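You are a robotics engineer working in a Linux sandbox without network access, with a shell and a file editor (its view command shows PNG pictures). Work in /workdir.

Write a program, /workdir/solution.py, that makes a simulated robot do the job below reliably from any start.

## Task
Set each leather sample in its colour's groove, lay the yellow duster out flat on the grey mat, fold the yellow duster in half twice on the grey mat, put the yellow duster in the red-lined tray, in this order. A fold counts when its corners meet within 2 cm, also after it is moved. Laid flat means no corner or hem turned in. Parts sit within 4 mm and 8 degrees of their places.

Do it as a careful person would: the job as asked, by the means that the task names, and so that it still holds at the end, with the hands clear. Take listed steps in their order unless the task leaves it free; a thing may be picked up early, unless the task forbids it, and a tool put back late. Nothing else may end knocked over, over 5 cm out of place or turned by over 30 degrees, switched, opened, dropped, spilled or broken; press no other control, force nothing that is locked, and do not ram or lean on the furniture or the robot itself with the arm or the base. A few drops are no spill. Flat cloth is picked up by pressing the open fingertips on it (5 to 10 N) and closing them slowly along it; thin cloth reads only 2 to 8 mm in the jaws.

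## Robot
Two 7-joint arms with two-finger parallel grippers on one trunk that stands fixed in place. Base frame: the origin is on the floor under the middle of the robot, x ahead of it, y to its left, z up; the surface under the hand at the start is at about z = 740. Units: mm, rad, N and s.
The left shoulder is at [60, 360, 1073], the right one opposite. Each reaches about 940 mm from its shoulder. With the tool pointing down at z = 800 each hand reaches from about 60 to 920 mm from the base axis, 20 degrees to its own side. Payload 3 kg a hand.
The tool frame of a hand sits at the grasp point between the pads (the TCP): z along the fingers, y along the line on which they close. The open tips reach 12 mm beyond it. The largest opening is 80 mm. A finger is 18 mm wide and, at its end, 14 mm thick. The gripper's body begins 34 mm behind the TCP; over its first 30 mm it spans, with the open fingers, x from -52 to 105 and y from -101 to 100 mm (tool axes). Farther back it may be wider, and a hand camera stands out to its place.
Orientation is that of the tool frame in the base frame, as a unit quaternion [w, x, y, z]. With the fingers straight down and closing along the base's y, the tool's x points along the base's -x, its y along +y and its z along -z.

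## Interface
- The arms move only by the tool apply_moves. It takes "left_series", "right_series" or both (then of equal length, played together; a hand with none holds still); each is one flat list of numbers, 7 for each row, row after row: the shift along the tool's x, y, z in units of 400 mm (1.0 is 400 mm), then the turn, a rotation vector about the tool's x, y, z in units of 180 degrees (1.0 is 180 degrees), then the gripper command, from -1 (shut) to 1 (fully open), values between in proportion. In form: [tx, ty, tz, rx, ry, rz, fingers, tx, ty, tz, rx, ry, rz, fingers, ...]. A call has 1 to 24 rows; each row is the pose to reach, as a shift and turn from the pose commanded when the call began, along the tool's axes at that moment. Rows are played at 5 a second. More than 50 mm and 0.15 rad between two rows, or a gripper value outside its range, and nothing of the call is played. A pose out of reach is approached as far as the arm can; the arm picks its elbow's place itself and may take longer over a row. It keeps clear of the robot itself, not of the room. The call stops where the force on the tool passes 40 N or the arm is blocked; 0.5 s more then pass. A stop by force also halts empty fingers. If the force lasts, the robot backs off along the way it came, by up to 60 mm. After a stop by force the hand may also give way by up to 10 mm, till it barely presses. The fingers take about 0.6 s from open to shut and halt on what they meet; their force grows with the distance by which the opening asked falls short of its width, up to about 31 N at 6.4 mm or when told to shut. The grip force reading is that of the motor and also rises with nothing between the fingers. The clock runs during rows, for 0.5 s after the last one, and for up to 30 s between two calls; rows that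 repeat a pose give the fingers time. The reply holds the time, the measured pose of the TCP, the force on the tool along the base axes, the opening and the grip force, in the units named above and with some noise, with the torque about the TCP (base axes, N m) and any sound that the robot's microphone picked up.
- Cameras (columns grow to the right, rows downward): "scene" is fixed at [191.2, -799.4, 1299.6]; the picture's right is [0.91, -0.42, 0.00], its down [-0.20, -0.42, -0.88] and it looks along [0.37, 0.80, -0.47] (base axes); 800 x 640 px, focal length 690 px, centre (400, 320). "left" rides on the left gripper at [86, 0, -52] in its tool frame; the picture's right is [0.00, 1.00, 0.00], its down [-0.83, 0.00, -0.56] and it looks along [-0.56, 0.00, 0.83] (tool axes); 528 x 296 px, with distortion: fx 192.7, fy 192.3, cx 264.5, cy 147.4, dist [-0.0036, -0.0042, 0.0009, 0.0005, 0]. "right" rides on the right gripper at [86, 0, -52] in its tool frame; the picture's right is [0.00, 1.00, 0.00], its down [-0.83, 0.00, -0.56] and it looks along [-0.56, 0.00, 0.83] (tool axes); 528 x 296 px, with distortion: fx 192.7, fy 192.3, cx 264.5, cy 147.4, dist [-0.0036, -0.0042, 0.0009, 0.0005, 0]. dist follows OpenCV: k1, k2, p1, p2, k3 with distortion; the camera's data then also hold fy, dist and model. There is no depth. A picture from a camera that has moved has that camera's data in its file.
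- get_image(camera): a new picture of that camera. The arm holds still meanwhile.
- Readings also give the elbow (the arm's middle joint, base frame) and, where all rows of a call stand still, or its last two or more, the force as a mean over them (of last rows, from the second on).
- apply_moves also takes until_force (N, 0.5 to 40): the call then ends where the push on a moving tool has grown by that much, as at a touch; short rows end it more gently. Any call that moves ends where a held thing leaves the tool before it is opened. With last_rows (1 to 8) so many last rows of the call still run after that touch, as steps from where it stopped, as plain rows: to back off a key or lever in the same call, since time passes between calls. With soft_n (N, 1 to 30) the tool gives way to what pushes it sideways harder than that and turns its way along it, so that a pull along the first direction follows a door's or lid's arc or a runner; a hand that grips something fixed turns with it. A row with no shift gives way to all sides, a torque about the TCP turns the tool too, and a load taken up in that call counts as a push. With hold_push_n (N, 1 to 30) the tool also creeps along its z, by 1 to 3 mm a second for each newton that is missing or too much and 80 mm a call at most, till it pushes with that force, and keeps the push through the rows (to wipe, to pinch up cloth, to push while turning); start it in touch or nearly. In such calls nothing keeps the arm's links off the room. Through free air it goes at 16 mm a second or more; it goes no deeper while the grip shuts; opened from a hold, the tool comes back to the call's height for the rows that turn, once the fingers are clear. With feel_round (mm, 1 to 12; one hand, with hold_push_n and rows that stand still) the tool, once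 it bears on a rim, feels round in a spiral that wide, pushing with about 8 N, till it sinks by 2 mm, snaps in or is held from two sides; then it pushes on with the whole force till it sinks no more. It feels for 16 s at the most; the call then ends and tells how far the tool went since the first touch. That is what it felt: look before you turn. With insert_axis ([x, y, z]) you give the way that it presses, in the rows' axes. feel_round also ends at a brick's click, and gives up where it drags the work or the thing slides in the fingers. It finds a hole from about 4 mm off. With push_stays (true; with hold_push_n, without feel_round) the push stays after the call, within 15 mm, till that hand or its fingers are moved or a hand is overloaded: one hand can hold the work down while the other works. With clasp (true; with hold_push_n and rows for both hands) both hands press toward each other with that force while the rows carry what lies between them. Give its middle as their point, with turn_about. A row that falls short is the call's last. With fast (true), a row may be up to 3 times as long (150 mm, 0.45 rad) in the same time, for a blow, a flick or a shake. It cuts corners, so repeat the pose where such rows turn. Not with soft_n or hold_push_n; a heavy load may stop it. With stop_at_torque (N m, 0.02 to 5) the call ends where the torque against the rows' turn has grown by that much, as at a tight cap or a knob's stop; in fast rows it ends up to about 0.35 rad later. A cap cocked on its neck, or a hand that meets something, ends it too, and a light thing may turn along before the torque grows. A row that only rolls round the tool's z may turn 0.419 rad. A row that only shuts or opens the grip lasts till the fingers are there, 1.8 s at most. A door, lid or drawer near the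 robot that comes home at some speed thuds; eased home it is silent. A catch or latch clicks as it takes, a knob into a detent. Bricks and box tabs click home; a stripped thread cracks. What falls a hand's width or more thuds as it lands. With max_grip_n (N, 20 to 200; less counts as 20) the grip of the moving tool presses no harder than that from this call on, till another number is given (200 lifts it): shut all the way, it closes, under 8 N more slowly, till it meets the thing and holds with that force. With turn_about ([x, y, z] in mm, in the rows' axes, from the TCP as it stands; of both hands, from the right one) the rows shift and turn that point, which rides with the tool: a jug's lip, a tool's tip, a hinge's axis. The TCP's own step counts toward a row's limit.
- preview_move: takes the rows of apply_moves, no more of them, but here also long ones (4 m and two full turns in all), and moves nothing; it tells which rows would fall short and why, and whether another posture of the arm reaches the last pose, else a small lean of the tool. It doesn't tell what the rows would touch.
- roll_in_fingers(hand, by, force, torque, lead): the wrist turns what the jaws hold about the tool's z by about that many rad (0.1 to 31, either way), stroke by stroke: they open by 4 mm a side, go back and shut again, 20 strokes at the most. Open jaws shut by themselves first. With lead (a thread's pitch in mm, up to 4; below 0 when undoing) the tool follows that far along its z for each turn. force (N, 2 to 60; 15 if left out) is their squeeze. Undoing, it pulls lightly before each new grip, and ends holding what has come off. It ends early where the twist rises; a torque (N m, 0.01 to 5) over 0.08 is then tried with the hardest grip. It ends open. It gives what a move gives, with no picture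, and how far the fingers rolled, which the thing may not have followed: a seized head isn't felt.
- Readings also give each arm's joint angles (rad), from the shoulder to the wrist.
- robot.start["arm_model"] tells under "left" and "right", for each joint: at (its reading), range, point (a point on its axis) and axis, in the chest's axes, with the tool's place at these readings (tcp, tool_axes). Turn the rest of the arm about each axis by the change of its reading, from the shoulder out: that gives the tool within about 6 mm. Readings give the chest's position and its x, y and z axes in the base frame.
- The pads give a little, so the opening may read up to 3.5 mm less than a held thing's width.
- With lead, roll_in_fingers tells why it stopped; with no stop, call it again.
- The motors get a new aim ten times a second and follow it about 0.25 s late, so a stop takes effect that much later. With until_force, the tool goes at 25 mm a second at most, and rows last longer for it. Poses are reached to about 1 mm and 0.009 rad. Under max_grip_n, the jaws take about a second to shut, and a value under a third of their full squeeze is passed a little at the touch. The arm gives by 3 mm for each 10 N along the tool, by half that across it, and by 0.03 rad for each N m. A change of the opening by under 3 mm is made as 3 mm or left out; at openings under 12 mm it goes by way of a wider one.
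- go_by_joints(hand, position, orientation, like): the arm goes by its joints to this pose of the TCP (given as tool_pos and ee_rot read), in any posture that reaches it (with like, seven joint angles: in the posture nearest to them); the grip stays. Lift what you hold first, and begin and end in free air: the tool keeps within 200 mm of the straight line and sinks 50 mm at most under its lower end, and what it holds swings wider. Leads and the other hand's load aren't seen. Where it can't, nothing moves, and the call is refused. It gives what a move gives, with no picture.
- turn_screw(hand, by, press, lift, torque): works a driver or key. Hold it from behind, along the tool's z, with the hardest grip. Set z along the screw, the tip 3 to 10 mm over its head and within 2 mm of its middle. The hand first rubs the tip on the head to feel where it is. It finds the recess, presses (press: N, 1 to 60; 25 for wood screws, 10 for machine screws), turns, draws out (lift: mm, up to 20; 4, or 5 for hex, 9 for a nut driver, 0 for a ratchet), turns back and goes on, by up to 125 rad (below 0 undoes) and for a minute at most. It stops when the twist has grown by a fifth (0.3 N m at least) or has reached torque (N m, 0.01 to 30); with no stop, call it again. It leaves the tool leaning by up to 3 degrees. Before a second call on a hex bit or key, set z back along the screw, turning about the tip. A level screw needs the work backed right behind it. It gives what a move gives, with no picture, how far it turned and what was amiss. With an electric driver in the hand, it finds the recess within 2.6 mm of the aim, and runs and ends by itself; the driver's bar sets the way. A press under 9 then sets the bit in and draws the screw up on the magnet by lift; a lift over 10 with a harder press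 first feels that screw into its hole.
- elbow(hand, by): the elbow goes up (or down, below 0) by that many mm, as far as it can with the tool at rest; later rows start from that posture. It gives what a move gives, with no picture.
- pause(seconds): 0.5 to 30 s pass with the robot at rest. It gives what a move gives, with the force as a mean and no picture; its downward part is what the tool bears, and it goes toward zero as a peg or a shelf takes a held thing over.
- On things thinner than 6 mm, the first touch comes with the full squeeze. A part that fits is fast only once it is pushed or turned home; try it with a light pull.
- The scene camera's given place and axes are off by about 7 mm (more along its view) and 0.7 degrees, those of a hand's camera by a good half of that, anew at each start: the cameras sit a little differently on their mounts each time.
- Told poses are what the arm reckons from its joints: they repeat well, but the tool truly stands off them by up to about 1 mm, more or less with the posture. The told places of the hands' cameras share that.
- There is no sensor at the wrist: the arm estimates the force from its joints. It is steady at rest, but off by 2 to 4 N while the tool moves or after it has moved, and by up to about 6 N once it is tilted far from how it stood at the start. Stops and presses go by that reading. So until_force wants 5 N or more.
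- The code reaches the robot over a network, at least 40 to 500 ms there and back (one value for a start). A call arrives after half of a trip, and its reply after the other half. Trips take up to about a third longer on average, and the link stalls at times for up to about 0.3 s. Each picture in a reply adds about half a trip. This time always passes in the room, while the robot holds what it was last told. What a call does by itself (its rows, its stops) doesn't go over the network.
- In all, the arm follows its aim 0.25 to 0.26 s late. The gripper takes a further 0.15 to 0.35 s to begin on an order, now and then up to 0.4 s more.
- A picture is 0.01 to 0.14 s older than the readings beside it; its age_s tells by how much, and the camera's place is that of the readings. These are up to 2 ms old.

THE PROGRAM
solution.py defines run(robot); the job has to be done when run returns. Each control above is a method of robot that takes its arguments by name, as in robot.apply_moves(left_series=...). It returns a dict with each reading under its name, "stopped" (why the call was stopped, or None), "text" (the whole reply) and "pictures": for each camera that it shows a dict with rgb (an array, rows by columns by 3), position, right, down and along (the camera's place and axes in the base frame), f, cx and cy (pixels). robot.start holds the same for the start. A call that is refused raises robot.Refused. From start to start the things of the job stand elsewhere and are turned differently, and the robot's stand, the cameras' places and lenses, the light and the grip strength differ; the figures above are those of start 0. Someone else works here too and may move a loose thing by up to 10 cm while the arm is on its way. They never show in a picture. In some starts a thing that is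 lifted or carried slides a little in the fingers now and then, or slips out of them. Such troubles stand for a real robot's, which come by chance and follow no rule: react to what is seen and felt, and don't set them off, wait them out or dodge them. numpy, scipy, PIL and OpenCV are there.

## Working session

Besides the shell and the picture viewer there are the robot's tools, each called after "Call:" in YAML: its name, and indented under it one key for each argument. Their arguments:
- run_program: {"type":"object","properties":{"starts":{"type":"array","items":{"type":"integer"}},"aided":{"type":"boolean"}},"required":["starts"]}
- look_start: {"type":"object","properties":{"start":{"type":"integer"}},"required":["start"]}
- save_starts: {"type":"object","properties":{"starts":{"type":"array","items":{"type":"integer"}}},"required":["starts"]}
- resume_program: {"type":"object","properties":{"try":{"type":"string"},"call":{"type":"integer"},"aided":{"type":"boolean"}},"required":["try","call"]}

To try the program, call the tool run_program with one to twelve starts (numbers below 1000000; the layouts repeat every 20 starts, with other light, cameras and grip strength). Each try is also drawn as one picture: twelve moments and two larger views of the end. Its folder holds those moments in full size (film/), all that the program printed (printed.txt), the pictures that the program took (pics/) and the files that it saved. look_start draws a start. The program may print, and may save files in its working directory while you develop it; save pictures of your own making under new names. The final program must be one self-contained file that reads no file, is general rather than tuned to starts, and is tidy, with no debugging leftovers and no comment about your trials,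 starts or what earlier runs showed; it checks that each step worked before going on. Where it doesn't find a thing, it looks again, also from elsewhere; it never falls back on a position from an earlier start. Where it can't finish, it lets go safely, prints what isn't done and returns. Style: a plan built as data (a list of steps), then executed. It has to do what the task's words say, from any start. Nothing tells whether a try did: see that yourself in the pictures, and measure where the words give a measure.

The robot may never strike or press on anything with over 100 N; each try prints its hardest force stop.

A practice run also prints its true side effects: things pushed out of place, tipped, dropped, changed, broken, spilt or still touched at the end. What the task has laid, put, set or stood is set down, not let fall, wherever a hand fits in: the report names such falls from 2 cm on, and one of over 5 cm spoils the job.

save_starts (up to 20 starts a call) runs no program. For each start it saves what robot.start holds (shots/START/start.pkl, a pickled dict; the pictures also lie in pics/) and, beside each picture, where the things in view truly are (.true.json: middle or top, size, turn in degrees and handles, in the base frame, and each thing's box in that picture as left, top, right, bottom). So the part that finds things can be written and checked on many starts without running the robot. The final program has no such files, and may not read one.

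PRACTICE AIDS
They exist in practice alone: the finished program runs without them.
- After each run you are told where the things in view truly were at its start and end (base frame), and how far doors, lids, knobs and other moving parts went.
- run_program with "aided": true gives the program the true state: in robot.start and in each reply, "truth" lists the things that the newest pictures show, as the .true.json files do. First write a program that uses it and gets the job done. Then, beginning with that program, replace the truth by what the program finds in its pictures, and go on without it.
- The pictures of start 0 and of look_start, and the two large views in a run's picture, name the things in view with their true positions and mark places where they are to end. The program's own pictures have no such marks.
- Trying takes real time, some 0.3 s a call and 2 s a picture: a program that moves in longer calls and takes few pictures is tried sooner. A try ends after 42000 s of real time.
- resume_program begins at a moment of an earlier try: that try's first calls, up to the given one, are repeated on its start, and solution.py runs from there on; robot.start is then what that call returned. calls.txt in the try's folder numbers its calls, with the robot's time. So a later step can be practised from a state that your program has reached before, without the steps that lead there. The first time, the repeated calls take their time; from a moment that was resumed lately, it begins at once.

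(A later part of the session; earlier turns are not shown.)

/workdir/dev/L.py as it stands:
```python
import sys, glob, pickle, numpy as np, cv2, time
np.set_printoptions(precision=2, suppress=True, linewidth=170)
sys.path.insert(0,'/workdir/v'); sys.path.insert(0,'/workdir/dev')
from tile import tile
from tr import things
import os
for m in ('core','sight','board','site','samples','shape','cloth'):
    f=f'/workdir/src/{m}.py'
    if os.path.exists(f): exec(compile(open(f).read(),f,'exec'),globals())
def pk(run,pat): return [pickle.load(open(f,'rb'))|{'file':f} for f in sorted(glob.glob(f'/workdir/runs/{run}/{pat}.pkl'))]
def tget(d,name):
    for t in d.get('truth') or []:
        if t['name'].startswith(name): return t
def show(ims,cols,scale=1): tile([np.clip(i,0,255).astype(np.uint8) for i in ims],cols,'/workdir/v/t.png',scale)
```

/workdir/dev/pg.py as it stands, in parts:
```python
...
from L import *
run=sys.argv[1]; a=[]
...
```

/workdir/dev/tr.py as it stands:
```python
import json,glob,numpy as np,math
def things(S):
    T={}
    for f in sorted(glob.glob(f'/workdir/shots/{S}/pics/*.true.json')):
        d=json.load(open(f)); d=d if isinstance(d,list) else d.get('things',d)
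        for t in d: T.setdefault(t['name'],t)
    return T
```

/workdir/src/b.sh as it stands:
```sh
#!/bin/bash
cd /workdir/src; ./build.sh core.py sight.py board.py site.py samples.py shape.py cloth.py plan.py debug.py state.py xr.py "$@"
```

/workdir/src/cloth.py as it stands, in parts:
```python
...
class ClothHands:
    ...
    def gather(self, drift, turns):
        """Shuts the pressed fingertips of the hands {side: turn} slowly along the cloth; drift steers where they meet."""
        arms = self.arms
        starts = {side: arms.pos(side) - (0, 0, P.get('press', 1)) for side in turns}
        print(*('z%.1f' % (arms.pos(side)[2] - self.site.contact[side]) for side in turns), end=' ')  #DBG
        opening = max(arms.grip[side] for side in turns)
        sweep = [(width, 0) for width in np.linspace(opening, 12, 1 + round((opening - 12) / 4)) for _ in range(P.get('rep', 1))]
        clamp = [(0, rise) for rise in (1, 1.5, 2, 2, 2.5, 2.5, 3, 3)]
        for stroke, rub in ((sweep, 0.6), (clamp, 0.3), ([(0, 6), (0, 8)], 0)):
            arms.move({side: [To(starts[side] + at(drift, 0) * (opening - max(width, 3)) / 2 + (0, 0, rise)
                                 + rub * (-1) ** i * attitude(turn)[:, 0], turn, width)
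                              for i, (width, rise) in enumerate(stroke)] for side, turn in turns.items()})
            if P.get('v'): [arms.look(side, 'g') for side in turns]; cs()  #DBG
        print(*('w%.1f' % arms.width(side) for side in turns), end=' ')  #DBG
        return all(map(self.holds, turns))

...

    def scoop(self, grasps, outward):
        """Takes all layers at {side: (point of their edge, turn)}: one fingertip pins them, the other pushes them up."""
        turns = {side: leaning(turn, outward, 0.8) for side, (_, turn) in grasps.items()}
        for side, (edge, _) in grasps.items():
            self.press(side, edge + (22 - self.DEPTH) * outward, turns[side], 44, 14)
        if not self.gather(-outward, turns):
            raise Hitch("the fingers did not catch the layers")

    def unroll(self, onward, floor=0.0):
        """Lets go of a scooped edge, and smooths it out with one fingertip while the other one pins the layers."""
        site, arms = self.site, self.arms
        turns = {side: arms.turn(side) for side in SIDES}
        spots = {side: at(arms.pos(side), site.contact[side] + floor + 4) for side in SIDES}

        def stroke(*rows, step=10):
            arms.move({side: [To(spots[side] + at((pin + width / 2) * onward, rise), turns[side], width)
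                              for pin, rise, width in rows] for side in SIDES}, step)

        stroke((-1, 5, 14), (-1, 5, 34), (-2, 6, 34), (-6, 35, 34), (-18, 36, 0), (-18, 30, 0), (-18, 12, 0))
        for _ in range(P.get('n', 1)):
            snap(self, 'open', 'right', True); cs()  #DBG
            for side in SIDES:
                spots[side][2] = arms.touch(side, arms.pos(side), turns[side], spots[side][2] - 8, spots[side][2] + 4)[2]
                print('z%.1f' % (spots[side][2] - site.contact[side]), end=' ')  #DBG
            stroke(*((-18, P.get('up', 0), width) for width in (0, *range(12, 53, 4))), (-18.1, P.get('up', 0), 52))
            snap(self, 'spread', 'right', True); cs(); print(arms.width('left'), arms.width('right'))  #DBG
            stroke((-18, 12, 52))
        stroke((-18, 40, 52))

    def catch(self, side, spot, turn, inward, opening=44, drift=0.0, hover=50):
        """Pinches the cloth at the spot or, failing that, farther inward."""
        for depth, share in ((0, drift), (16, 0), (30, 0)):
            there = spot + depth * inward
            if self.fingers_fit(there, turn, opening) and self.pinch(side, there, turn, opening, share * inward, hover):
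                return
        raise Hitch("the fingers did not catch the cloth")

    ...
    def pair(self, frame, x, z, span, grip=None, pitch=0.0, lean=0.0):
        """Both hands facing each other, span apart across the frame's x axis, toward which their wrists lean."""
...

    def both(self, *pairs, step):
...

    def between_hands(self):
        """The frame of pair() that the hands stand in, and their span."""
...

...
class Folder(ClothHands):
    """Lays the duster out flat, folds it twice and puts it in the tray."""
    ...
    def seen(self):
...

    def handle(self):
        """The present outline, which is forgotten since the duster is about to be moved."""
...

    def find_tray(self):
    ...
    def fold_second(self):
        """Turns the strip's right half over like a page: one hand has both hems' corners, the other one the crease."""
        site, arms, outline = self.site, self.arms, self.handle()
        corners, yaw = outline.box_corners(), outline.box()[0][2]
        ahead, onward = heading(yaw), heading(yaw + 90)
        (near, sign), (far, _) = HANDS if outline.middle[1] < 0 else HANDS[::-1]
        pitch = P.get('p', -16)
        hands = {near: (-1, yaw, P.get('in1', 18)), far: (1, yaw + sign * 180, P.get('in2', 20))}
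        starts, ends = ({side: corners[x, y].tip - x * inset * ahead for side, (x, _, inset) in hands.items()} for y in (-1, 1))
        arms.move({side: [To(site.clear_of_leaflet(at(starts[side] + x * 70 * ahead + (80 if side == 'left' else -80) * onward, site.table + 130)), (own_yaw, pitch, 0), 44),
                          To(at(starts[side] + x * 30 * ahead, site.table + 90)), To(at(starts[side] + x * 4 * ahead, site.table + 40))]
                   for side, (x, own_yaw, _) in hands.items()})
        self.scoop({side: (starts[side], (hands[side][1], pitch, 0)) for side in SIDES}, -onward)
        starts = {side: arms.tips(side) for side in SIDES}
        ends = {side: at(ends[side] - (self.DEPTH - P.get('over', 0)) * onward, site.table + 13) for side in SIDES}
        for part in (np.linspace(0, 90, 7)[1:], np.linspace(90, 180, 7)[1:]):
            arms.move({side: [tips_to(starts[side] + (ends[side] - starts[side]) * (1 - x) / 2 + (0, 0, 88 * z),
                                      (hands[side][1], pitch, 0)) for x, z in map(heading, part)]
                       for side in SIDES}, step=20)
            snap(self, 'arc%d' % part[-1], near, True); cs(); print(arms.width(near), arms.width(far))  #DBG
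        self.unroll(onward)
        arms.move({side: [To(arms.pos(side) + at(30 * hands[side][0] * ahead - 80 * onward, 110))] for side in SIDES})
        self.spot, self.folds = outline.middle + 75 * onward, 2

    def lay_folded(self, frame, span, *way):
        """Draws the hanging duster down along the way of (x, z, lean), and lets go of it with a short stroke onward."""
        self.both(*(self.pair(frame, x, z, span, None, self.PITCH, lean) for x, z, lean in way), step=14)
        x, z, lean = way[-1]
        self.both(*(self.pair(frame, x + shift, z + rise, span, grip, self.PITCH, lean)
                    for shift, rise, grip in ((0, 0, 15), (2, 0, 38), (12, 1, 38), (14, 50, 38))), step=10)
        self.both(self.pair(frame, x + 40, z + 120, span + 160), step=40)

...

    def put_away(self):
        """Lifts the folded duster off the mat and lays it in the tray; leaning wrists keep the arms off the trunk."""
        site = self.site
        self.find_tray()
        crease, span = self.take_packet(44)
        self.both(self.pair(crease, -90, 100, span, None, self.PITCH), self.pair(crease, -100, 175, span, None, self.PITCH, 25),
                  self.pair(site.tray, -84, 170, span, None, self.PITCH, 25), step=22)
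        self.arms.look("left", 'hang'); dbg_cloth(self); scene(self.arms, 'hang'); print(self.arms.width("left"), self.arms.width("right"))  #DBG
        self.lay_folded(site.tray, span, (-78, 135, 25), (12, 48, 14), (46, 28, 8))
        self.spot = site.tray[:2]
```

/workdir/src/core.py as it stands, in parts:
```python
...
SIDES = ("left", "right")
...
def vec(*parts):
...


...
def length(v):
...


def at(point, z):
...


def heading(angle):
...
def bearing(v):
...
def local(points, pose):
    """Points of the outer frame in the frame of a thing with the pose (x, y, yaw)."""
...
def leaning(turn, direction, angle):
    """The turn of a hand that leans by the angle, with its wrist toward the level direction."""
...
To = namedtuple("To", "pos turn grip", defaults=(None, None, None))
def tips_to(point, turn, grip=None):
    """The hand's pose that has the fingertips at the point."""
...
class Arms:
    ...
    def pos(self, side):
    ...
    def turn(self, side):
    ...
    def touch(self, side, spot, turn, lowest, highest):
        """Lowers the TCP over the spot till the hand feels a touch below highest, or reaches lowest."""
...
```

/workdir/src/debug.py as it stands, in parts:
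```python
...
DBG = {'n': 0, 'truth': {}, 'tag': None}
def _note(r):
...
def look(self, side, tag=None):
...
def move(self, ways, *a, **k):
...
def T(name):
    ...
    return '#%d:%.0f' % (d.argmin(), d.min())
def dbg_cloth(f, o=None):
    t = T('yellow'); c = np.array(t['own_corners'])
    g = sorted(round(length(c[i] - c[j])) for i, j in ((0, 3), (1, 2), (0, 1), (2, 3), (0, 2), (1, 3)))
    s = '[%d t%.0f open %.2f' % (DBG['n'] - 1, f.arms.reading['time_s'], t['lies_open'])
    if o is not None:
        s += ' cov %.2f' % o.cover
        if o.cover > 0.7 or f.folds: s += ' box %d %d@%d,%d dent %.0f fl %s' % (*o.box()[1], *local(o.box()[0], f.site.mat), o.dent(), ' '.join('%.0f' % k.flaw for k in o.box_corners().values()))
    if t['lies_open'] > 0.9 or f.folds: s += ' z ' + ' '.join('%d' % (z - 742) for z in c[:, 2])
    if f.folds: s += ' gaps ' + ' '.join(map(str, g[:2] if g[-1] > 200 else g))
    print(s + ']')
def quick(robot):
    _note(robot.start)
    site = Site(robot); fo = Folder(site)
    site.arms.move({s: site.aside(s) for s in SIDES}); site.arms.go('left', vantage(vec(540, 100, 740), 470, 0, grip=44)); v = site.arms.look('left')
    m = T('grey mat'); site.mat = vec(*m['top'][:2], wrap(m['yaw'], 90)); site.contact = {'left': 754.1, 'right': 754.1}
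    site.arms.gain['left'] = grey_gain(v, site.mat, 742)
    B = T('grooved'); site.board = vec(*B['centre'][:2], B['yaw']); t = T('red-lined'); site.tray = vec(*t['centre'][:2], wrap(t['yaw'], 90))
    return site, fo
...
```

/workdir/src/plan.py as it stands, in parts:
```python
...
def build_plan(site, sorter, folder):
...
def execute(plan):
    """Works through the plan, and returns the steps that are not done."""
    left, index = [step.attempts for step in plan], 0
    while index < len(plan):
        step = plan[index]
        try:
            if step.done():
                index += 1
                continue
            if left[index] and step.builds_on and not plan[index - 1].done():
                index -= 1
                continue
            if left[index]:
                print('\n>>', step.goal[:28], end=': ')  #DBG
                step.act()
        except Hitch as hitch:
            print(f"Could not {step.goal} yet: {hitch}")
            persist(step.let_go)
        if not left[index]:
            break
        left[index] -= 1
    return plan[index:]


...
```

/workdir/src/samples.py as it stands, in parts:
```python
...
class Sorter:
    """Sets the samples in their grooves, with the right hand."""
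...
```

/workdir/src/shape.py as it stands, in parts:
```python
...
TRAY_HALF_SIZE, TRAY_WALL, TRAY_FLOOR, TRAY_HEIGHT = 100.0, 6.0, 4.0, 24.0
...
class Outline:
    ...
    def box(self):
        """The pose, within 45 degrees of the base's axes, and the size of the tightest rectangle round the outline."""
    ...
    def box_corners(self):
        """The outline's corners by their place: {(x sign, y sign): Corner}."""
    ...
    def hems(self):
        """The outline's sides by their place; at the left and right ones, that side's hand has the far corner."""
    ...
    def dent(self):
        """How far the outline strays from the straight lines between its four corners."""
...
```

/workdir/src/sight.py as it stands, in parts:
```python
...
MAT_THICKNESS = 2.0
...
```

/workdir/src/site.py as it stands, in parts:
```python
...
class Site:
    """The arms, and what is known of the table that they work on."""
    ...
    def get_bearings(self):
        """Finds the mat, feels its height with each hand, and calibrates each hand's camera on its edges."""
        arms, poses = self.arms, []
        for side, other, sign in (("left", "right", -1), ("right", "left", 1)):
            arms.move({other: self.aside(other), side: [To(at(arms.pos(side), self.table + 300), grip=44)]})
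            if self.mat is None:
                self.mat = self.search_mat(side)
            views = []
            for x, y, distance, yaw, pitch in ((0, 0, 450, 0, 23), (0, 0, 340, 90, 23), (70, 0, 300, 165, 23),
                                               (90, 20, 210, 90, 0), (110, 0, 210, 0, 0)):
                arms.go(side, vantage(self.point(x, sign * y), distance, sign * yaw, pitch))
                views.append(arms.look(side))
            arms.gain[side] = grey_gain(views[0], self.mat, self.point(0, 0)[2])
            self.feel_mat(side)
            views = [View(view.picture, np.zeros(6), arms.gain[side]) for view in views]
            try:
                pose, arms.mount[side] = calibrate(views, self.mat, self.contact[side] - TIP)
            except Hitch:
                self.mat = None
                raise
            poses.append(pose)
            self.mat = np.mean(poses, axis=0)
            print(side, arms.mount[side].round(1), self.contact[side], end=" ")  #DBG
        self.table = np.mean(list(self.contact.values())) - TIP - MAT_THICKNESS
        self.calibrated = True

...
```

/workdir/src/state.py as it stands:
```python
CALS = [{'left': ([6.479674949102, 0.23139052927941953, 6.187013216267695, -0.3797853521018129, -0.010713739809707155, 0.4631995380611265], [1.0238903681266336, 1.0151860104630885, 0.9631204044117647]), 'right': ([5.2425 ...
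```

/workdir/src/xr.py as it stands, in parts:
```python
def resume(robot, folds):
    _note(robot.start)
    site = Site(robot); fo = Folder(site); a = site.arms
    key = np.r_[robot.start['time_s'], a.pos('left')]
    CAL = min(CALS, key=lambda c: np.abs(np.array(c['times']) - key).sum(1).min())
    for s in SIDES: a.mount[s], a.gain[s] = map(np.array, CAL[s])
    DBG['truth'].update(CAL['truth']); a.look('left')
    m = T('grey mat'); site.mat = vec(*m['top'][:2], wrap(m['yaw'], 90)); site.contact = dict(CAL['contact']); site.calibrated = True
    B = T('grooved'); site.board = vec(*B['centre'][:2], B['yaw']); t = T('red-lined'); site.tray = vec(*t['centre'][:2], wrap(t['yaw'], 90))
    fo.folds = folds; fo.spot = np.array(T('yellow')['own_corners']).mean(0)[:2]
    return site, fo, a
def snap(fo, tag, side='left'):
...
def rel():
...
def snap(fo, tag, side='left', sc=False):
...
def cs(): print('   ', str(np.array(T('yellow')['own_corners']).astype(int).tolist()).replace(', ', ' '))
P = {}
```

Call:
resume_program:
  try: "063_start10"
  call: 111
  aided: true

```text
start 10: the program ran to its end; ended at 320 s after 37 calls; force stops 0; side effects: none; picture: runs/089_start10/film.png
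truly, at the start (base frame, mm): grooved sample board middle [372.0, -301.0, 746.0], turned -89.0 degrees; tan leather sample middle [614.0, -395.0, 745.0], turned 98.0 degrees; black leather sample middle [505.0, -329.0, 745.0], turned -97.0 degrees; red leather sample middle [650.0, -305.0, 745.0], turned -74.0 degrees; teal leather sample middle [503.0, -227.0, 745.0], turned -101.0 degrees; brown studded leather sample middle [508.0, -392.0, 745.0], turned -93.0 degrees; silver glitter leather sample middle [506.0, -276.0, 745.0], turned -86.0 degrees; pink glitter leather sample middle [661.0, -217.0, 745.0], turned 118.0 degrees; yellow duster middle [636.0, 323.0, 758.0], its own corners [[706.0, 389.0, 741.0], [740.0, 310.0, 741.0], [557.0, 344.0, 741.0], [574.0, 383.0, 741.0]], 24% lying open; grey mat top [467.0, 10.0, 742.0], turned 90.0 degrees; cloth tray top [368.0, 325.0, 744.0], turned -90.0 degrees; sample leaflet middle [827.0, -231.0, 873.0], turned -91.0 degrees; red-lined tray middle [368.0, 325.0, 752.0], turned -90.0 degrees; blue-lined tray middle [632.0, -555.0, 750.0], turned -90.0 degrees; folded teal t-shirt middle [422.0, -552.0, 771.0], turned -89.0 degrees
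truly, at the end (base frame, mm): grooved sample board middle [372.0, -301.0, 746.0], turned -89.0 degrees; tan leather sample middle [614.0, -395.0, 745.0], turned 98.0 degrees; black leather sample middle [505.0, -329.0, 745.0], turned -97.0 degrees; red leather sample middle [650.0, -305.0, 745.0], turned -74.0 degrees; teal leather sample middle [503.0, -227.0, 745.0], turned -101.0 degrees; brown studded leather sample middle [508.0, -392.0, 745.0], turned -93.0 degrees; silver glitter leather sample middle [506.0, -276.0, 745.0], turned -86.0 degrees; pink glitter leather sample middle [661.0, -217.0, 745.0], turned 118.0 degrees; yellow duster middle [470.0, 96.0, 746.0], its own corners [[402.0, 156.0, 743.0], [403.0, 157.0, 743.0], [403.0, 167.0, 750.0], [398.0, 169.0, 748.0]], 28% lying open; grey mat top [467.0, 10.0, 742.0], turned 90.0 degrees; cloth tray top [368.0, 325.0, 744.0], turned -90.0 degrees; folded teal t-shirt middle [422.0, -552.0, 771.0], turned -89.0 degrees; folded teal t-shirt middle [425.0, -548.0, 750.0], turned -91.0 degrees; red-lined tray middle [368.0, 325.0, 752.0], turned -90.0 degrees; blue-lined tray middle [632.0, -555.0, 750.0], turned -90.0 degrees; pink tin middle [407.0, -755.0, 755.0], turned -90.0 degrees
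[2 t268 open 0.51 cov 0.49 box 150 303@7,-3 dent 6 fl 2 4 2 2 z 1 1 1 1 gaps 2 2]
z2.9 z3.6 w3.6 w2.7 arc90 [3 t291 open 0.31 z 1 1 98 98 gaps 1 4 176 176 179 179]
    [[402 153 743] [404 156 743] [402 6 840] [401 6 840]]
2.7 3.6
arc180 [4 t294 open 0.25 z 1 1 11 13 gaps 2 4 33 34 36 38]
    [[403 153 743] [404 157 743] [403 122 753] [402 121 755]]
2.7 3.6
open [5 t298 open 0.25 z 1 1 8 21 gaps 4 17 19 20 20 21]
    [[402 154 743] [404 157 743] [401 138 750] [403 152 763]]
z3.8 z5.5 spread [6 t305 open 0.26 z 1 0 1 0 gaps 1 7 13 14 14 15]
    [[403 156 743] [403 157 742] [410 169 743] [403 170 742]]
52.2 52.5
[7 t318 open 0.28 cov 0.25 box 155 155@5,90 dent 3 fl 4 2 1 2 z 1 1 8 6 gaps 1 6 12 13 14 14]
   rel [[0, -6, -3], [2, -5, -3], [2, 5, 4], [-4, 7, 2]]
319.9 100
```

```bash
cd /workdir/src; python3 - <<'E'
s=open('cloth.py').read()
a=s.index("    def lay_folded(")
s=s[:a]+'''    def put_away(self):
        """Lifts the folded duster by its far side, where all layers are creases, and lays it in the tray."""
        site, arms, pitch = self.site, self.arms, -16
        self.find_tray()
        width = self.seen().box()[1][0]
        ends, along, outward = self.handle().hems()["far"]
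        edge = np.r_[(ends["left"].tip + ends["right"].tip) / 2, bearing(outward)]
        span = length(ends["left"].tip - ends["right"].tip) - 40
        self.both(self.pair(edge, -30, 130, span + 180, 44, pitch), self.pair(edge, -14, 45, span + 6, 44, pitch), step=40)
        self.scoop({side: (pose.pos[:2], pose.turn) for side, pose in self.pair(edge, 0, 0, span, pitch=pitch).items()}, outward)
        snap(self, 'scooped', 'left', True); cs()  #DBG
        span = self.between_hands()[1] - 1
        # Leaning wrists keep the arms off the trunk.
        self.both(*(self.pair(frame, x, z, span, None, pitch, lean) for frame, x, z, lean in (
            (edge, -70, 100, 0), (edge, -100, 175, 25), (site.tray, -84, 170, 25))), step=22)
        snap(self, 'hang', 'left', True); cs(); print(arms.width("left"), arms.width("right"))  #DBG
        last = width / 2 - self.DEPTH - 4
        self.both(*(self.pair(site.tray, x, z, span, None, pitch, lean) for x, z, lean in (
            (-78, 135, 25), (last - 30, 55, 14), (last, 26, 0))), step=14)
        snap(self, 'laid', 'left', True); cs()  #DBG
        self.unroll(heading(site.tray[2]), TRAY_FLOOR - MAT_THICKNESS)
        self.both(self.pair(site.tray, last + 40, 150, span + 160), step=40)
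        self.spot = site.tray[:2]
'''
s=s.replace("P.get('over', 0)","P.get('over', -10)")
open('cloth.py','w').write(s)
E
cat > x12.py <<'E'
def run(robot):
  try:
    site, fo, a = resume(robot, 1)
    fo.fold_second(); fo.seen(); rel()
    fo.put_away(); fo.seen(); print(local(np.array(T('yellow')['own_corners']), site.tray).round().tolist())
  except Exception as e: print(traceback.format_exc()[-300:])
  print(robot.pause(seconds=0.5)['time_s'], round(_time.time() - _T0))
E
./b.sh x12.py
```

```text
built
```

Call:
resume_program:
  try: "063_start10"
  call: 111
  aided: true

```text
start 10: the program ran to its end; ended at 377 s after 72 calls; force stops 0; side effects: none; picture: runs/090_start10/film.png
truly, at the start (base frame, mm): grooved sample board middle [372.0, -301.0, 746.0], turned -89.0 degrees; tan leather sample middle [614.0, -395.0, 745.0], turned 98.0 degrees; black leather sample middle [505.0, -329.0, 745.0], turned -97.0 degrees; red leather sample middle [650.0, -305.0, 745.0], turned -74.0 degrees; teal leather sample middle [503.0, -227.0, 745.0], turned -101.0 degrees; brown studded leather sample middle [508.0, -392.0, 745.0], turned -93.0 degrees; silver glitter leather sample middle [506.0, -276.0, 745.0], turned -86.0 degrees; pink glitter leather sample middle [661.0, -217.0, 745.0], turned 118.0 degrees; yellow duster middle [636.0, 323.0, 758.0], its own corners [[706.0, 389.0, 741.0], [740.0, 310.0, 741.0], [557.0, 344.0, 741.0], [574.0, 383.0, 741.0]], 24% lying open; grey mat top [467.0, 10.0, 742.0], turned 90.0 degrees; cloth tray top [368.0, 325.0, 744.0], turned -90.0 degrees; sample leaflet middle [827.0, -231.0, 873.0], turned -91.0 degrees; red-lined tray middle [368.0, 325.0, 752.0], turned -90.0 degrees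; blue-lined tray middle [632.0, -555.0, 750.0], turned -90.0 degrees; folded teal t-shirt middle [422.0, -552.0, 771.0], turned -89.0 degrees
truly, at the end (base frame, mm): grooved sample board middle [372.0, -301.0, 746.0], turned -89.0 degrees; tan leather sample middle [614.0, -395.0, 745.0], turned 98.0 degrees; black leather sample middle [505.0, -329.0, 745.0], turned -97.0 degrees; red leather sample middle [650.0, -305.0, 745.0], turned -74.0 degrees; teal leather sample middle [503.0, -227.0, 745.0], turned -101.0 degrees; brown studded leather sample middle [508.0, -392.0, 745.0], turned -93.0 degrees; silver glitter leather sample middle [506.0, -276.0, 745.0], turned -86.0 degrees; pink glitter leather sample middle [661.0, -217.0, 745.0], turned 118.0 degrees; yellow duster middle [353.0, 277.0, 757.0], its own corners [[314.0, 171.0, 743.0], [305.0, 168.0, 745.0], [333.0, 404.0, 755.0], [314.0, 389.0, 754.0]], 32% lying open; grey mat top [467.0, 10.0, 742.0], turned 90.0 degrees; cloth tray top [368.0, 325.0, 744.0], turned -90.0 degrees; red-lined tray middle [368.0, 325.0, 752.0], turned -90.0 degrees; folded teal t-shirt middle [422.0, -552.0, 771.0], turned -89.0 degrees; folded teal t-shirt middle [425.0, -548.0, 750.0], turned -91.0 degrees; blue-lined tray middle [632.0, -555.0, 750.0], turned -90.0 degrees; pink tin middle [407.0, -755.0, 755.0], turned -90.0 degrees
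[2 t269 open 0.51 cov 0.49 box 150 303@7,-2 dent 6 fl 2 4 1 1 z 1 1 1 1 gaps 2 2]
z2.9 z3.4 w3.9 w2.7 arc90 [3 t292 open 0.32 z 1 1 99 102 gaps 4 9 181 182 184 186]
    [[402 152 743] [404 156 743] [410 0 841] [402 0 844]]
2.7 3.9
arc180 [4 t296 open 0.27 z 1 1 13 15 gaps 6 8 44 45 49 49]
    [[401 152 743] [404 157 743] [411 110 755] [403 110 756]]
2.7 3.9
open [5 t300 open 0.27 z 1 1 9 21 gaps 5 22 22 23 26 30]
    [[401 153 743] [404 157 743] [404 128 751] [406 146 763]]
z3.6 z5.3 spread [6 t308 open 0.25 z 1 1 6 2 gaps 3 5 8 15 19 22]
    [[400 153 743] [403 157 743] [399 139 748] [403 160 744]]
51.9 52.2
[7 t321 open 0.26 cov 0.25 box 154 155@5,80 dent 6 fl 7 1 2 1 z 1 1 9 14 gaps 5 13 13 16 17 20]
   rel [[0, 2, -5], [3, 6, -5], [-2, -12, 3], [0, 4, 8]]
tray [ 0.3 -1.3 -1. ] [ 0. -2.  0.]
z4.3 z5.0 w2.1 w1.8 scooped [10 t343 open 0.25 z 1 1 9 9 gaps 5 8 9 10 10 11]
    [[400 153 743] [403 157 743] [399 150 751] [397 158 751]]
hang [11 t349 open 0.15 z 1 1 47 14 gaps 25 39]
    [[328 159 743] [303 155 743] [262 385 789] [274 367 756]]
1.8 1.8
laid [12 t353 open 0.29 z 1 5 13 11 gaps 10 16]
    [[325 162 743] [319 155 747] [298 387 755] [290 373 753]]
open [13 t356 open 0.30 z 1 5 14 11 gaps 8 17]
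    [[324 162 743] [318 158 747] [301 390 756] [292 375 753]]
z5.0 z8.1 spread [14 t364 open 0.32 z 1 3 13 12 gaps 8 25]
    [[314 171 743] [306 171 745] [334 404 755] [314 389 754]]
51.6 51.6
[15 t376 open 0.32 cov 0.32 box 147 238@-110,269 dent 30 fl 3 9 15 17 z 1 3 13 12 gaps 10 24]
[[-52.0, -154.0], [-61.0, -157.0], [-37.0, 80.0], [-55.0, 64.0]]
377.3 228
```

```bash
cd /workdir/dev; python3 pg.py 090_start10 5,6,7t,10,11 spread,scooped,hang; grep -n "" ../runs/090_start10/calls.txt | sed -n 140,162p | cut -c1-110
```

```text
140:140 307.8 s get_image
141:141 308.9 s apply_moves
142:142 310.1 s apply_moves
143:143 311.5 s apply_moves
144:144 314.8 s apply_moves
145:145 318.0 s apply_moves
146:146 321.0 s apply_moves
147:147 321.1 s get_image
148:148 322.1 s apply_moves
149:149 324.9 s apply_moves
150:150 324.9 s get_image
151:151 327.1 s apply_moves
152:152 327.2 s get_image
153:153 331.7 s apply_moves
154:154 332.5 s apply_moves
155:155 334.7 s apply_moves
156:156 335.5 s apply_moves
157:157 337.7 s apply_moves
158:158 340.1 s apply_moves
159:159 342.3 s apply_moves
160:160 343.3 s apply_moves
161:161 343.5 s get_image
162:162 343.6 s get_image
```

View /workdir/v/t.png

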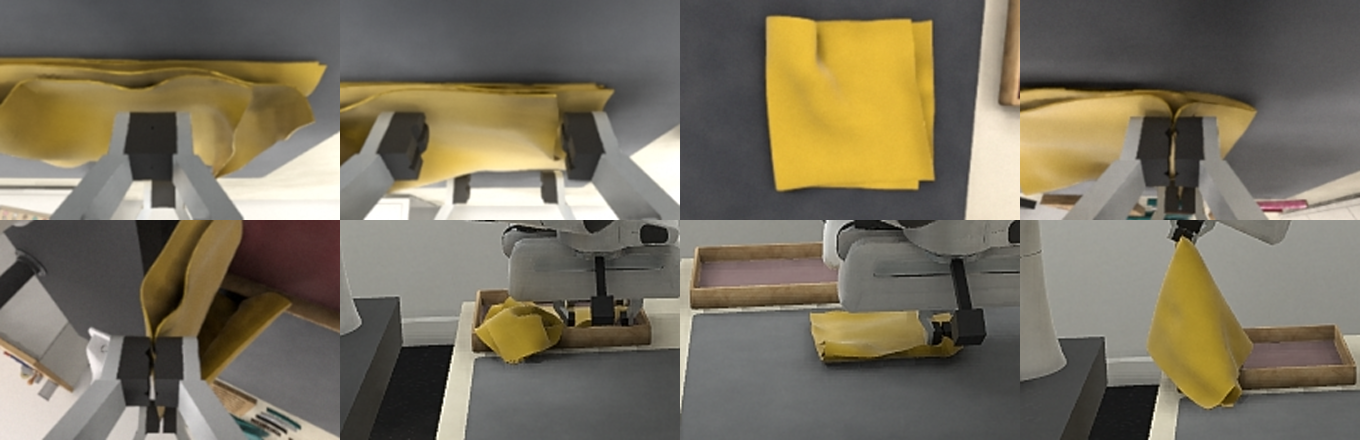

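```bash
cd /workdir/src; cat ../dev/cal.py; python3 - <<'E'
s=open('xr.py').read()
s=s.replace("""    key = np.r_[robot.start['time_s'], a.pos('left')]
    CAL = min(CALS, key=lambda c: np.abs(np.array(c['times']) - key).sum(1).min())
""","""    f = robot.get_image(camera='left')['pictures']['left']['f']
    CAL = min(CALS, key=lambda c: abs(c['f'] - f))
""")
open('xr.py','w').write(s)
s=open('cloth.py').read()
s=s.replace("def scoop(self, grasps, outward):","def scoop(self, grasps, outward, lean):").replace("leaning(turn, outward, 0.8)","leaning(turn, outward, lean)")
s=s.replace("for side in SIDES}, -onward)","for side in SIDES}, -onward, P.get('lean2', 1.0))").replace(".items()}, outward)",".items()}, outward, P.get('lean4', 3.0))")
s=s.replace("edge + (22 - self.DEPTH) * outward, turns[side], 44, 14","edge + (4 - self.DEPTH / 2) * outward, turns[side], self.DEPTH + 8, 14")
open('cloth.py','w').write(s)
E
```

```text
# usage: cal.py RUN... -> src/state.py with the calibration and truth of these runs, keyed by the poses at their pictures
from L import *
import re
out=[]
for run in sys.argv[1:]:
    ds=pk(run,'*'); o={}; tr={}
    for d in ds:
        o[d['side']]=(d['mount'].tolist(),d['gain'].tolist())
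        for t in d.get('truth') or []:
            if t['name'][:4] in ('grey','groo','red-','samp'): tr[t['name']]=t
    txt=open(f'/workdir/runs/{run}/printed.txt').read()
    o['contact']={s:float(re.search(s+r' \[[^\]]*\] (7\d\d\.\d)',txt).group(1)) for s in SIDES}
    o['truth']=tr; o['times']=[(d['reading']['time_s'],*d['reading']['left_tool_pos']) for d in ds]; out.append(o)
open('/workdir/src/state.py','w').write('CALS = %r\n'%out)
```

```bash
cd /workdir/dev; sed -i "s/o\['times'\]=.*; out.append/o['f']=[d['f'] for d in ds if d['side']=='left'][0]; print(run,o['f']); out.append/" cal.py; python3 cal.py $(ls ../runs | grep ^063); cd ../src; cat > x20.py <<'E'
def run(robot):
  try:
    site, fo, a = resume(robot, 2); P.update(v=1)
    fo.put_away(); fo.seen(); print(local(np.array(T('yellow')['own_corners']), site.tray).round().tolist())
  except Exception as e: print(traceback.format_exc()[-300:])
  print(robot.pause(seconds=0.5)['time_s'], round(_time.time() - _T0))
E
./b.sh x20.py
```

```text
063_start10 192.7
063_start12 192.7
063_start17 192.7
063_start4 192.7
063_start6 192.7
063_start8 192.7
built
```

Call:
resume_program:
  try: "090_start10"
  call: 147
  aided: true

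```text
start 10: the program ran to its end; ended at 383 s after 49 calls; force stops 0; side effects: none; picture: runs/091_start10/film.png
truly, at the start (base frame, mm): grooved sample board middle [372.0, -301.0, 746.0], turned -89.0 degrees; tan leather sample middle [614.0, -395.0, 745.0], turned 98.0 degrees; black leather sample middle [505.0, -329.0, 745.0], turned -97.0 degrees; red leather sample middle [650.0, -305.0, 745.0], turned -74.0 degrees; teal leather sample middle [503.0, -227.0, 745.0], turned -101.0 degrees; brown studded leather sample middle [508.0, -392.0, 745.0], turned -93.0 degrees; silver glitter leather sample middle [506.0, -276.0, 745.0], turned -86.0 degrees; pink glitter leather sample middle [661.0, -217.0, 745.0], turned 118.0 degrees; yellow duster middle [636.0, 323.0, 758.0], its own corners [[706.0, 389.0, 741.0], [740.0, 310.0, 741.0], [557.0, 344.0, 741.0], [574.0, 383.0, 741.0]], 24% lying open; grey mat top [467.0, 10.0, 742.0], turned 90.0 degrees; cloth tray top [368.0, 325.0, 744.0], turned -90.0 degrees; sample leaflet middle [827.0, -231.0, 873.0], turned -91.0 degrees; red-lined tray middle [368.0, 325.0, 752.0], turned -90.0 degrees; blue-lined tray middle [632.0, -555.0, 750.0], turned -90.0 degrees; folded teal t-shirt middle [422.0, -552.0, 771.0], turned -89.0 degrees
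truly, at the end (base frame, mm): grooved sample board middle [372.0, -301.0, 746.0], turned -89.0 degrees; tan leather sample middle [614.0, -395.0, 745.0], turned 98.0 degrees; black leather sample middle [505.0, -329.0, 745.0], turned -97.0 degrees; red leather sample middle [650.0, -305.0, 745.0], turned -74.0 degrees; teal leather sample middle [503.0, -227.0, 745.0], turned -101.0 degrees; brown studded leather sample middle [508.0, -392.0, 745.0], turned -93.0 degrees; silver glitter leather sample middle [506.0, -276.0, 745.0], turned -86.0 degrees; pink glitter leather sample middle [661.0, -217.0, 745.0], turned 118.0 degrees; yellow duster middle [357.0, 325.0, 746.0], its own corners [[289.0, 400.0, 745.0], [287.0, 390.0, 745.0], [293.0, 387.0, 753.0], [291.0, 399.0, 757.0]], 27% lying open; grey mat top [467.0, 10.0, 742.0], turned 90.0 degrees; cloth tray top [368.0, 325.0, 744.0], turned -90.0 degrees; red-lined tray middle [368.0, 325.0, 752.0], turned -90.0 degrees; folded teal t-shirt middle [422.0, -552.0, 771.0], turned -89.0 degrees; folded teal t-shirt middle [425.0, -548.0, 750.0], turned -91.0 degrees; blue-lined tray middle [632.0, -555.0, 750.0], turned -90.0 degrees; pink tin middle [407.0, -755.0, 755.0], turned -90.0 degrees
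tray [ 0.2  0.6 -1. ] [ 0. -2.  0.]
[4 t332 open 0.26 cov 0.25 box 154 154@6,79 dent 7 fl 8 2 1 1 z 1 1 9 14 gaps 5 13 13 16 17 20]
z3.7 z5.3     [[397 149 743] [401 154 743] [397 146 752] [394 153 751]]
    [[390 149 743] [395 153 743] [391 146 752] [387 153 751]]
    [[390 149 743] [395 153 743] [391 146 752] [387 153 751]]
w2.7 w10.8 scooped [11 t349 open 0.23 z 1 1 10 9 gaps 6 8 9 10 11 12]
    [[390 149 743] [395 153 743] [391 146 752] [387 153 751]]
hang [12 t354 open 0.09 z 23 23 33 28 gaps 12 15 16 18 24 28]
    [[265 393 764] [275 382 764] [254 385 775] [252 395 769]]
2.7 10.8
laid [13 t359 open 0.24 z 3 3 11 15 gaps 10 10 12 14 16 16]
    [[278 398 745] [276 388 745] [281 385 753] [278 398 757]]
open [14 t362 open 0.25 z 3 3 11 15 gaps 10 10 12 13 15 16]
    [[281 396 745] [279 386 745] [285 383 753] [282 395 757]]
z7.0 z7.9 spread [15 t370 open 0.27 z 3 3 11 15 gaps 9 11 12 14 16 16]
    [[289 400 745] [287 391 745] [294 387 753] [292 400 757]]
51.6 51.6
[16 t381 open 0.27 cov 0.26 box 154 160@-108,311 dent 5 fl 2 1 9 0 z 3 3 11 15 gaps 10 10 12 13 16 16]
[[-80.0, 73.0], [-82.0, 63.0], [-76.0, 60.0], [-78.0, 72.0]]
382.7 224
```

```bash
cd /workdir/dev; python3 pg.py 091_start10 5,6,14,15,16t scooped,hang,open; python3 - <<'E'
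from L import *
for r in ('063_start10','063_start12','063_start6'):
    d=pk(r,'000*')[0]; print({k:v for k,v in d.items() if k in ('f','fy','cx','cy','dist')})
E
```

```text
{'f': 192.7, 'cx': 264.5, 'cy': 147.4, 'fy': 192.3, 'dist': array([-0., -0.,  0.,  0.,  0.])}
{'f': 192.7, 'cx': 264.5, 'cy': 147.4, 'fy': 192.3, 'dist': array([-0., -0.,  0.,  0.,  0.])}
{'f': 192.7, 'cx': 264.5, 'cy': 147.4, 'fy': 192.3, 'dist': array([-0., -0.,  0.,  0.,  0.])}
```

View /workdir/v/t.png

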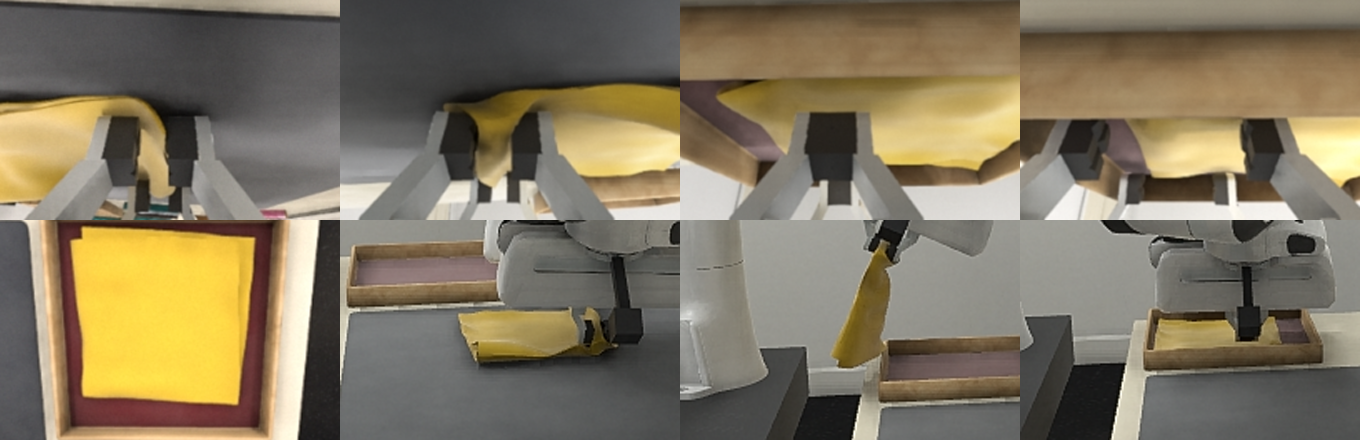

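```bash
cd /workdir/src; python3 - <<'E'
import re
s=open('cloth.py').read()
a=s.index("    def unroll("); b=s.index("    def catch(")
s=s[:a]+'''    def unroll(self, onward, floor=0.0):
        """Lets go of a scooped edge, and smooths it out with one fingertip while the other one pins the layers."""
        site, arms = self.site, self.arms
        turns = {side: leaning(arms.turn(side), -onward, P.get('leanu', 1.0)) for side in SIDES}
        spots = {side: at(arms.pos(side), site.contact[side] + floor + 4) for side in SIDES}

        def stroke(*rows):
            arms.move({side: [To(spots[side] + at((pin + width / 2) * onward, rise), turns[side], width)
                              for pin, rise, width in rows] for side in SIDES}, 10)

        stroke((-1, 5, 14), (-1, 5, 34), (-2, 6, 34), (-4, 38, 34))
        tell(self, 'open')  #DBG
        if floor: return  #DBG
        stroke((-40, 38, 14), (-40, 12, 14))
        for side in SIDES:
            spots[side][2] = arms.touch(side, arms.pos(side), turns[side], spots[side][2] - 8, spots[side][2] + 4)[2]
        stroke(*((-40, 0, width) for width in range(14, 75, 4)))
        stroke((-40, 40, 74))

'''+s[b:]
s=re.sub(r"            snap\(self, 'arc.*\n","",s)
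s=s.replace("""        for part in (np.linspace(0, 90, 7)[1:], np.linspace(90, 180, 7)[1:]):
            arms.move({side: [tips_to(starts[side] + (ends[side] - starts[side]) * (1 - x) / 2 + (0, 0, 88 * z),
                                      (hands[side][1], pitch, 0)) for x, z in map(heading, part)]
                       for side in SIDES}, step=20)
""","""        arms.move({side: [tips_to(starts[side] + (ends[side] - starts[side]) * (1 - x) / 2 + (0, 0, 88 * z),
                                  (hands[side][1], pitch, 0)) for x, z in map(heading, range(15, 181, 15))]
                   for side in SIDES}, step=20)
        tell(self, 'turned', near)  #DBG
""")
s=s.replace("snap(self, 'scooped', 'left', True); cs()","arms.look('left', 'scooped'); arms.look('right', 'scooped')")
s=s.replace("""snap(self, 'hang', 'left', True); cs(); print(arms.width("left"), arms.width("right"))""","""arms.look('left', 'hang'); print(arms.width("left"), arms.width("right"), end=' ')""")
s=s.replace("        snap(self, 'laid', 'left', True); cs()  #DBG\n","")
s=s.replace("(site.tray, -84, 170, 25)","(site.tray, -56, 175, 20)").replace("(edge, -100, 175, 25)","(edge, -100, 175, 20)").replace("(-78, 135, 25), (last - 30, 55, 14)","(-56, 135, 20), (last - 30, 55, 12)").replace("width / 2 - self.DEPTH - 4","width / 2 - self.DEPTH + 2")
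s=s.replace("P.get('over', -10)","P.get('over', -6)")
s=s.replace("""        print(*('z%.1f' % (arms.pos(side)[2] - self.site.contact[side]) for side in turns), end=' ')  #DBG""","""        if len(turns) > 1: print(*('z%.1f' % (arms.pos(side)[2] - self.site.contact[side]) for side in turns), end=' ')  #DBG""")
open('cloth.py','w').write(s)
s=open('debug.py').read()
a=s.index("def dbg_cloth"); b=s.index("def quick")
s=s[:a]+'''def offs():
    c = np.array(T('yellow')['own_corners']); o = DBG.get('order')
    if o is None: return ''
    B2, T2, T1, B1 = c[o]; f = lambda v: '%d,%d,%d' % tuple(v)
    if length(B1 - B2) > 150: return 'T2 %s T1 %s' % (f(T2 - B2), f(T1 - B1))
    return 'T2 %s T1 %s B1 %s max %.0f' % (f(T2 - B2), f(T1 - B2), f(B1 - B2), np.linalg.norm(c[:, None] - c, axis=-1).max())
def tell(f, tag, side='left'):
    f.arms.look(side, tag); print('(%s %s)' % (tag, offs()), end=' ')
def dbg_cloth(f, o=None):
    t = T('yellow'); c = np.array(t['own_corners'])
    if t['lies_open'] > 0.9: DBG['order'] = [int(np.argmax(c[:, :2] @ d)) for d in ((1, 1), (-1, 1), (-1, -1), (1, -1))]
    s = '[%d' % (DBG['n'] - 1)
    if o is not None:
        s += ' %.2f' % o.cover
        if o.cover > 0.95 or f.folds: s += ' %dx%d d%.0f f%s' % (*o.box()[1], o.dent(), ','.join('%.0f' % k.flaw for k in o.box_corners().values()))
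    if f.folds: s += ' ' + offs()
    print(s + ']', end=' ')
'''+s[b:]
open('debug.py','w').write(s)
s=open('xr.py').read()
s=s.replace("""    f = robot.get_image(camera='left')['pictures']['left']['f']
    CAL = min(CALS, key=lambda c: abs(c['f'] - f))
""","""    f = np.array(robot.get_image(camera='scene')['pictures']['scene']['position'])
    CAL = min(CALS, key=lambda c: length(c['f'] - f))
""").replace("    fo.folds = folds;","    DBG['order'] = CAL['order']\n    fo.folds = folds;")
open('xr.py','w').write(s)
s=open('plan.py').read()
s=s.replace("step.goal[:28]","step.act.__name__")
open('plan.py','w').write(s)
E
cat > x10.py <<'E'
def run(robot):
  try:
    _note(robot.start); pickle.dump(robot.start['pictures']['scene']['position'], open('scene.pos', 'wb'))
    site = Site(robot); fo = Folder(site); so = Sorter(site)
    plan = build_plan(site, so, fo)
    execute(plan[:1])
    B = T('grooved'); site.board = vec(*B['centre'][:2], B['yaw'])
    for cycle in range(2):
        print(execute([s._replace(attempts=n) for s, n in zip(plan[8:12], (7, 1, 1, 1))])[:1] and 'UNDONE', site.arms.reading['time_s'])
  except Exception as e: print(traceback.format_exc()[-400:])
  print(round(_time.time() - _T0))
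E
sed -i 's/print(side, arms.mount\[side\].round(1), self.contact\[side\], end=" ")/print(side, "[]", self.contact[side], end=" ")/' site.py; sed -i "/print('tray'/d" cloth.py; ./b.sh x10.py; grep -n "leaflet" samples.py | head -5
```

```text
built
106:            if site.leaflet is None:
107:                site.leaflet = spot_leaflet(view, site.mat, site.table)
116:        print('seen', len(seen), count, site.leaflet)  #DBG
122:        """How far the hand would stay from the leaflet at this grasp; none if the wrist can't turn that far."""
132:            over = site.clear_of_leaflet(at(pose[:2] + 12 * heading(yaw), site.table + 85))
```

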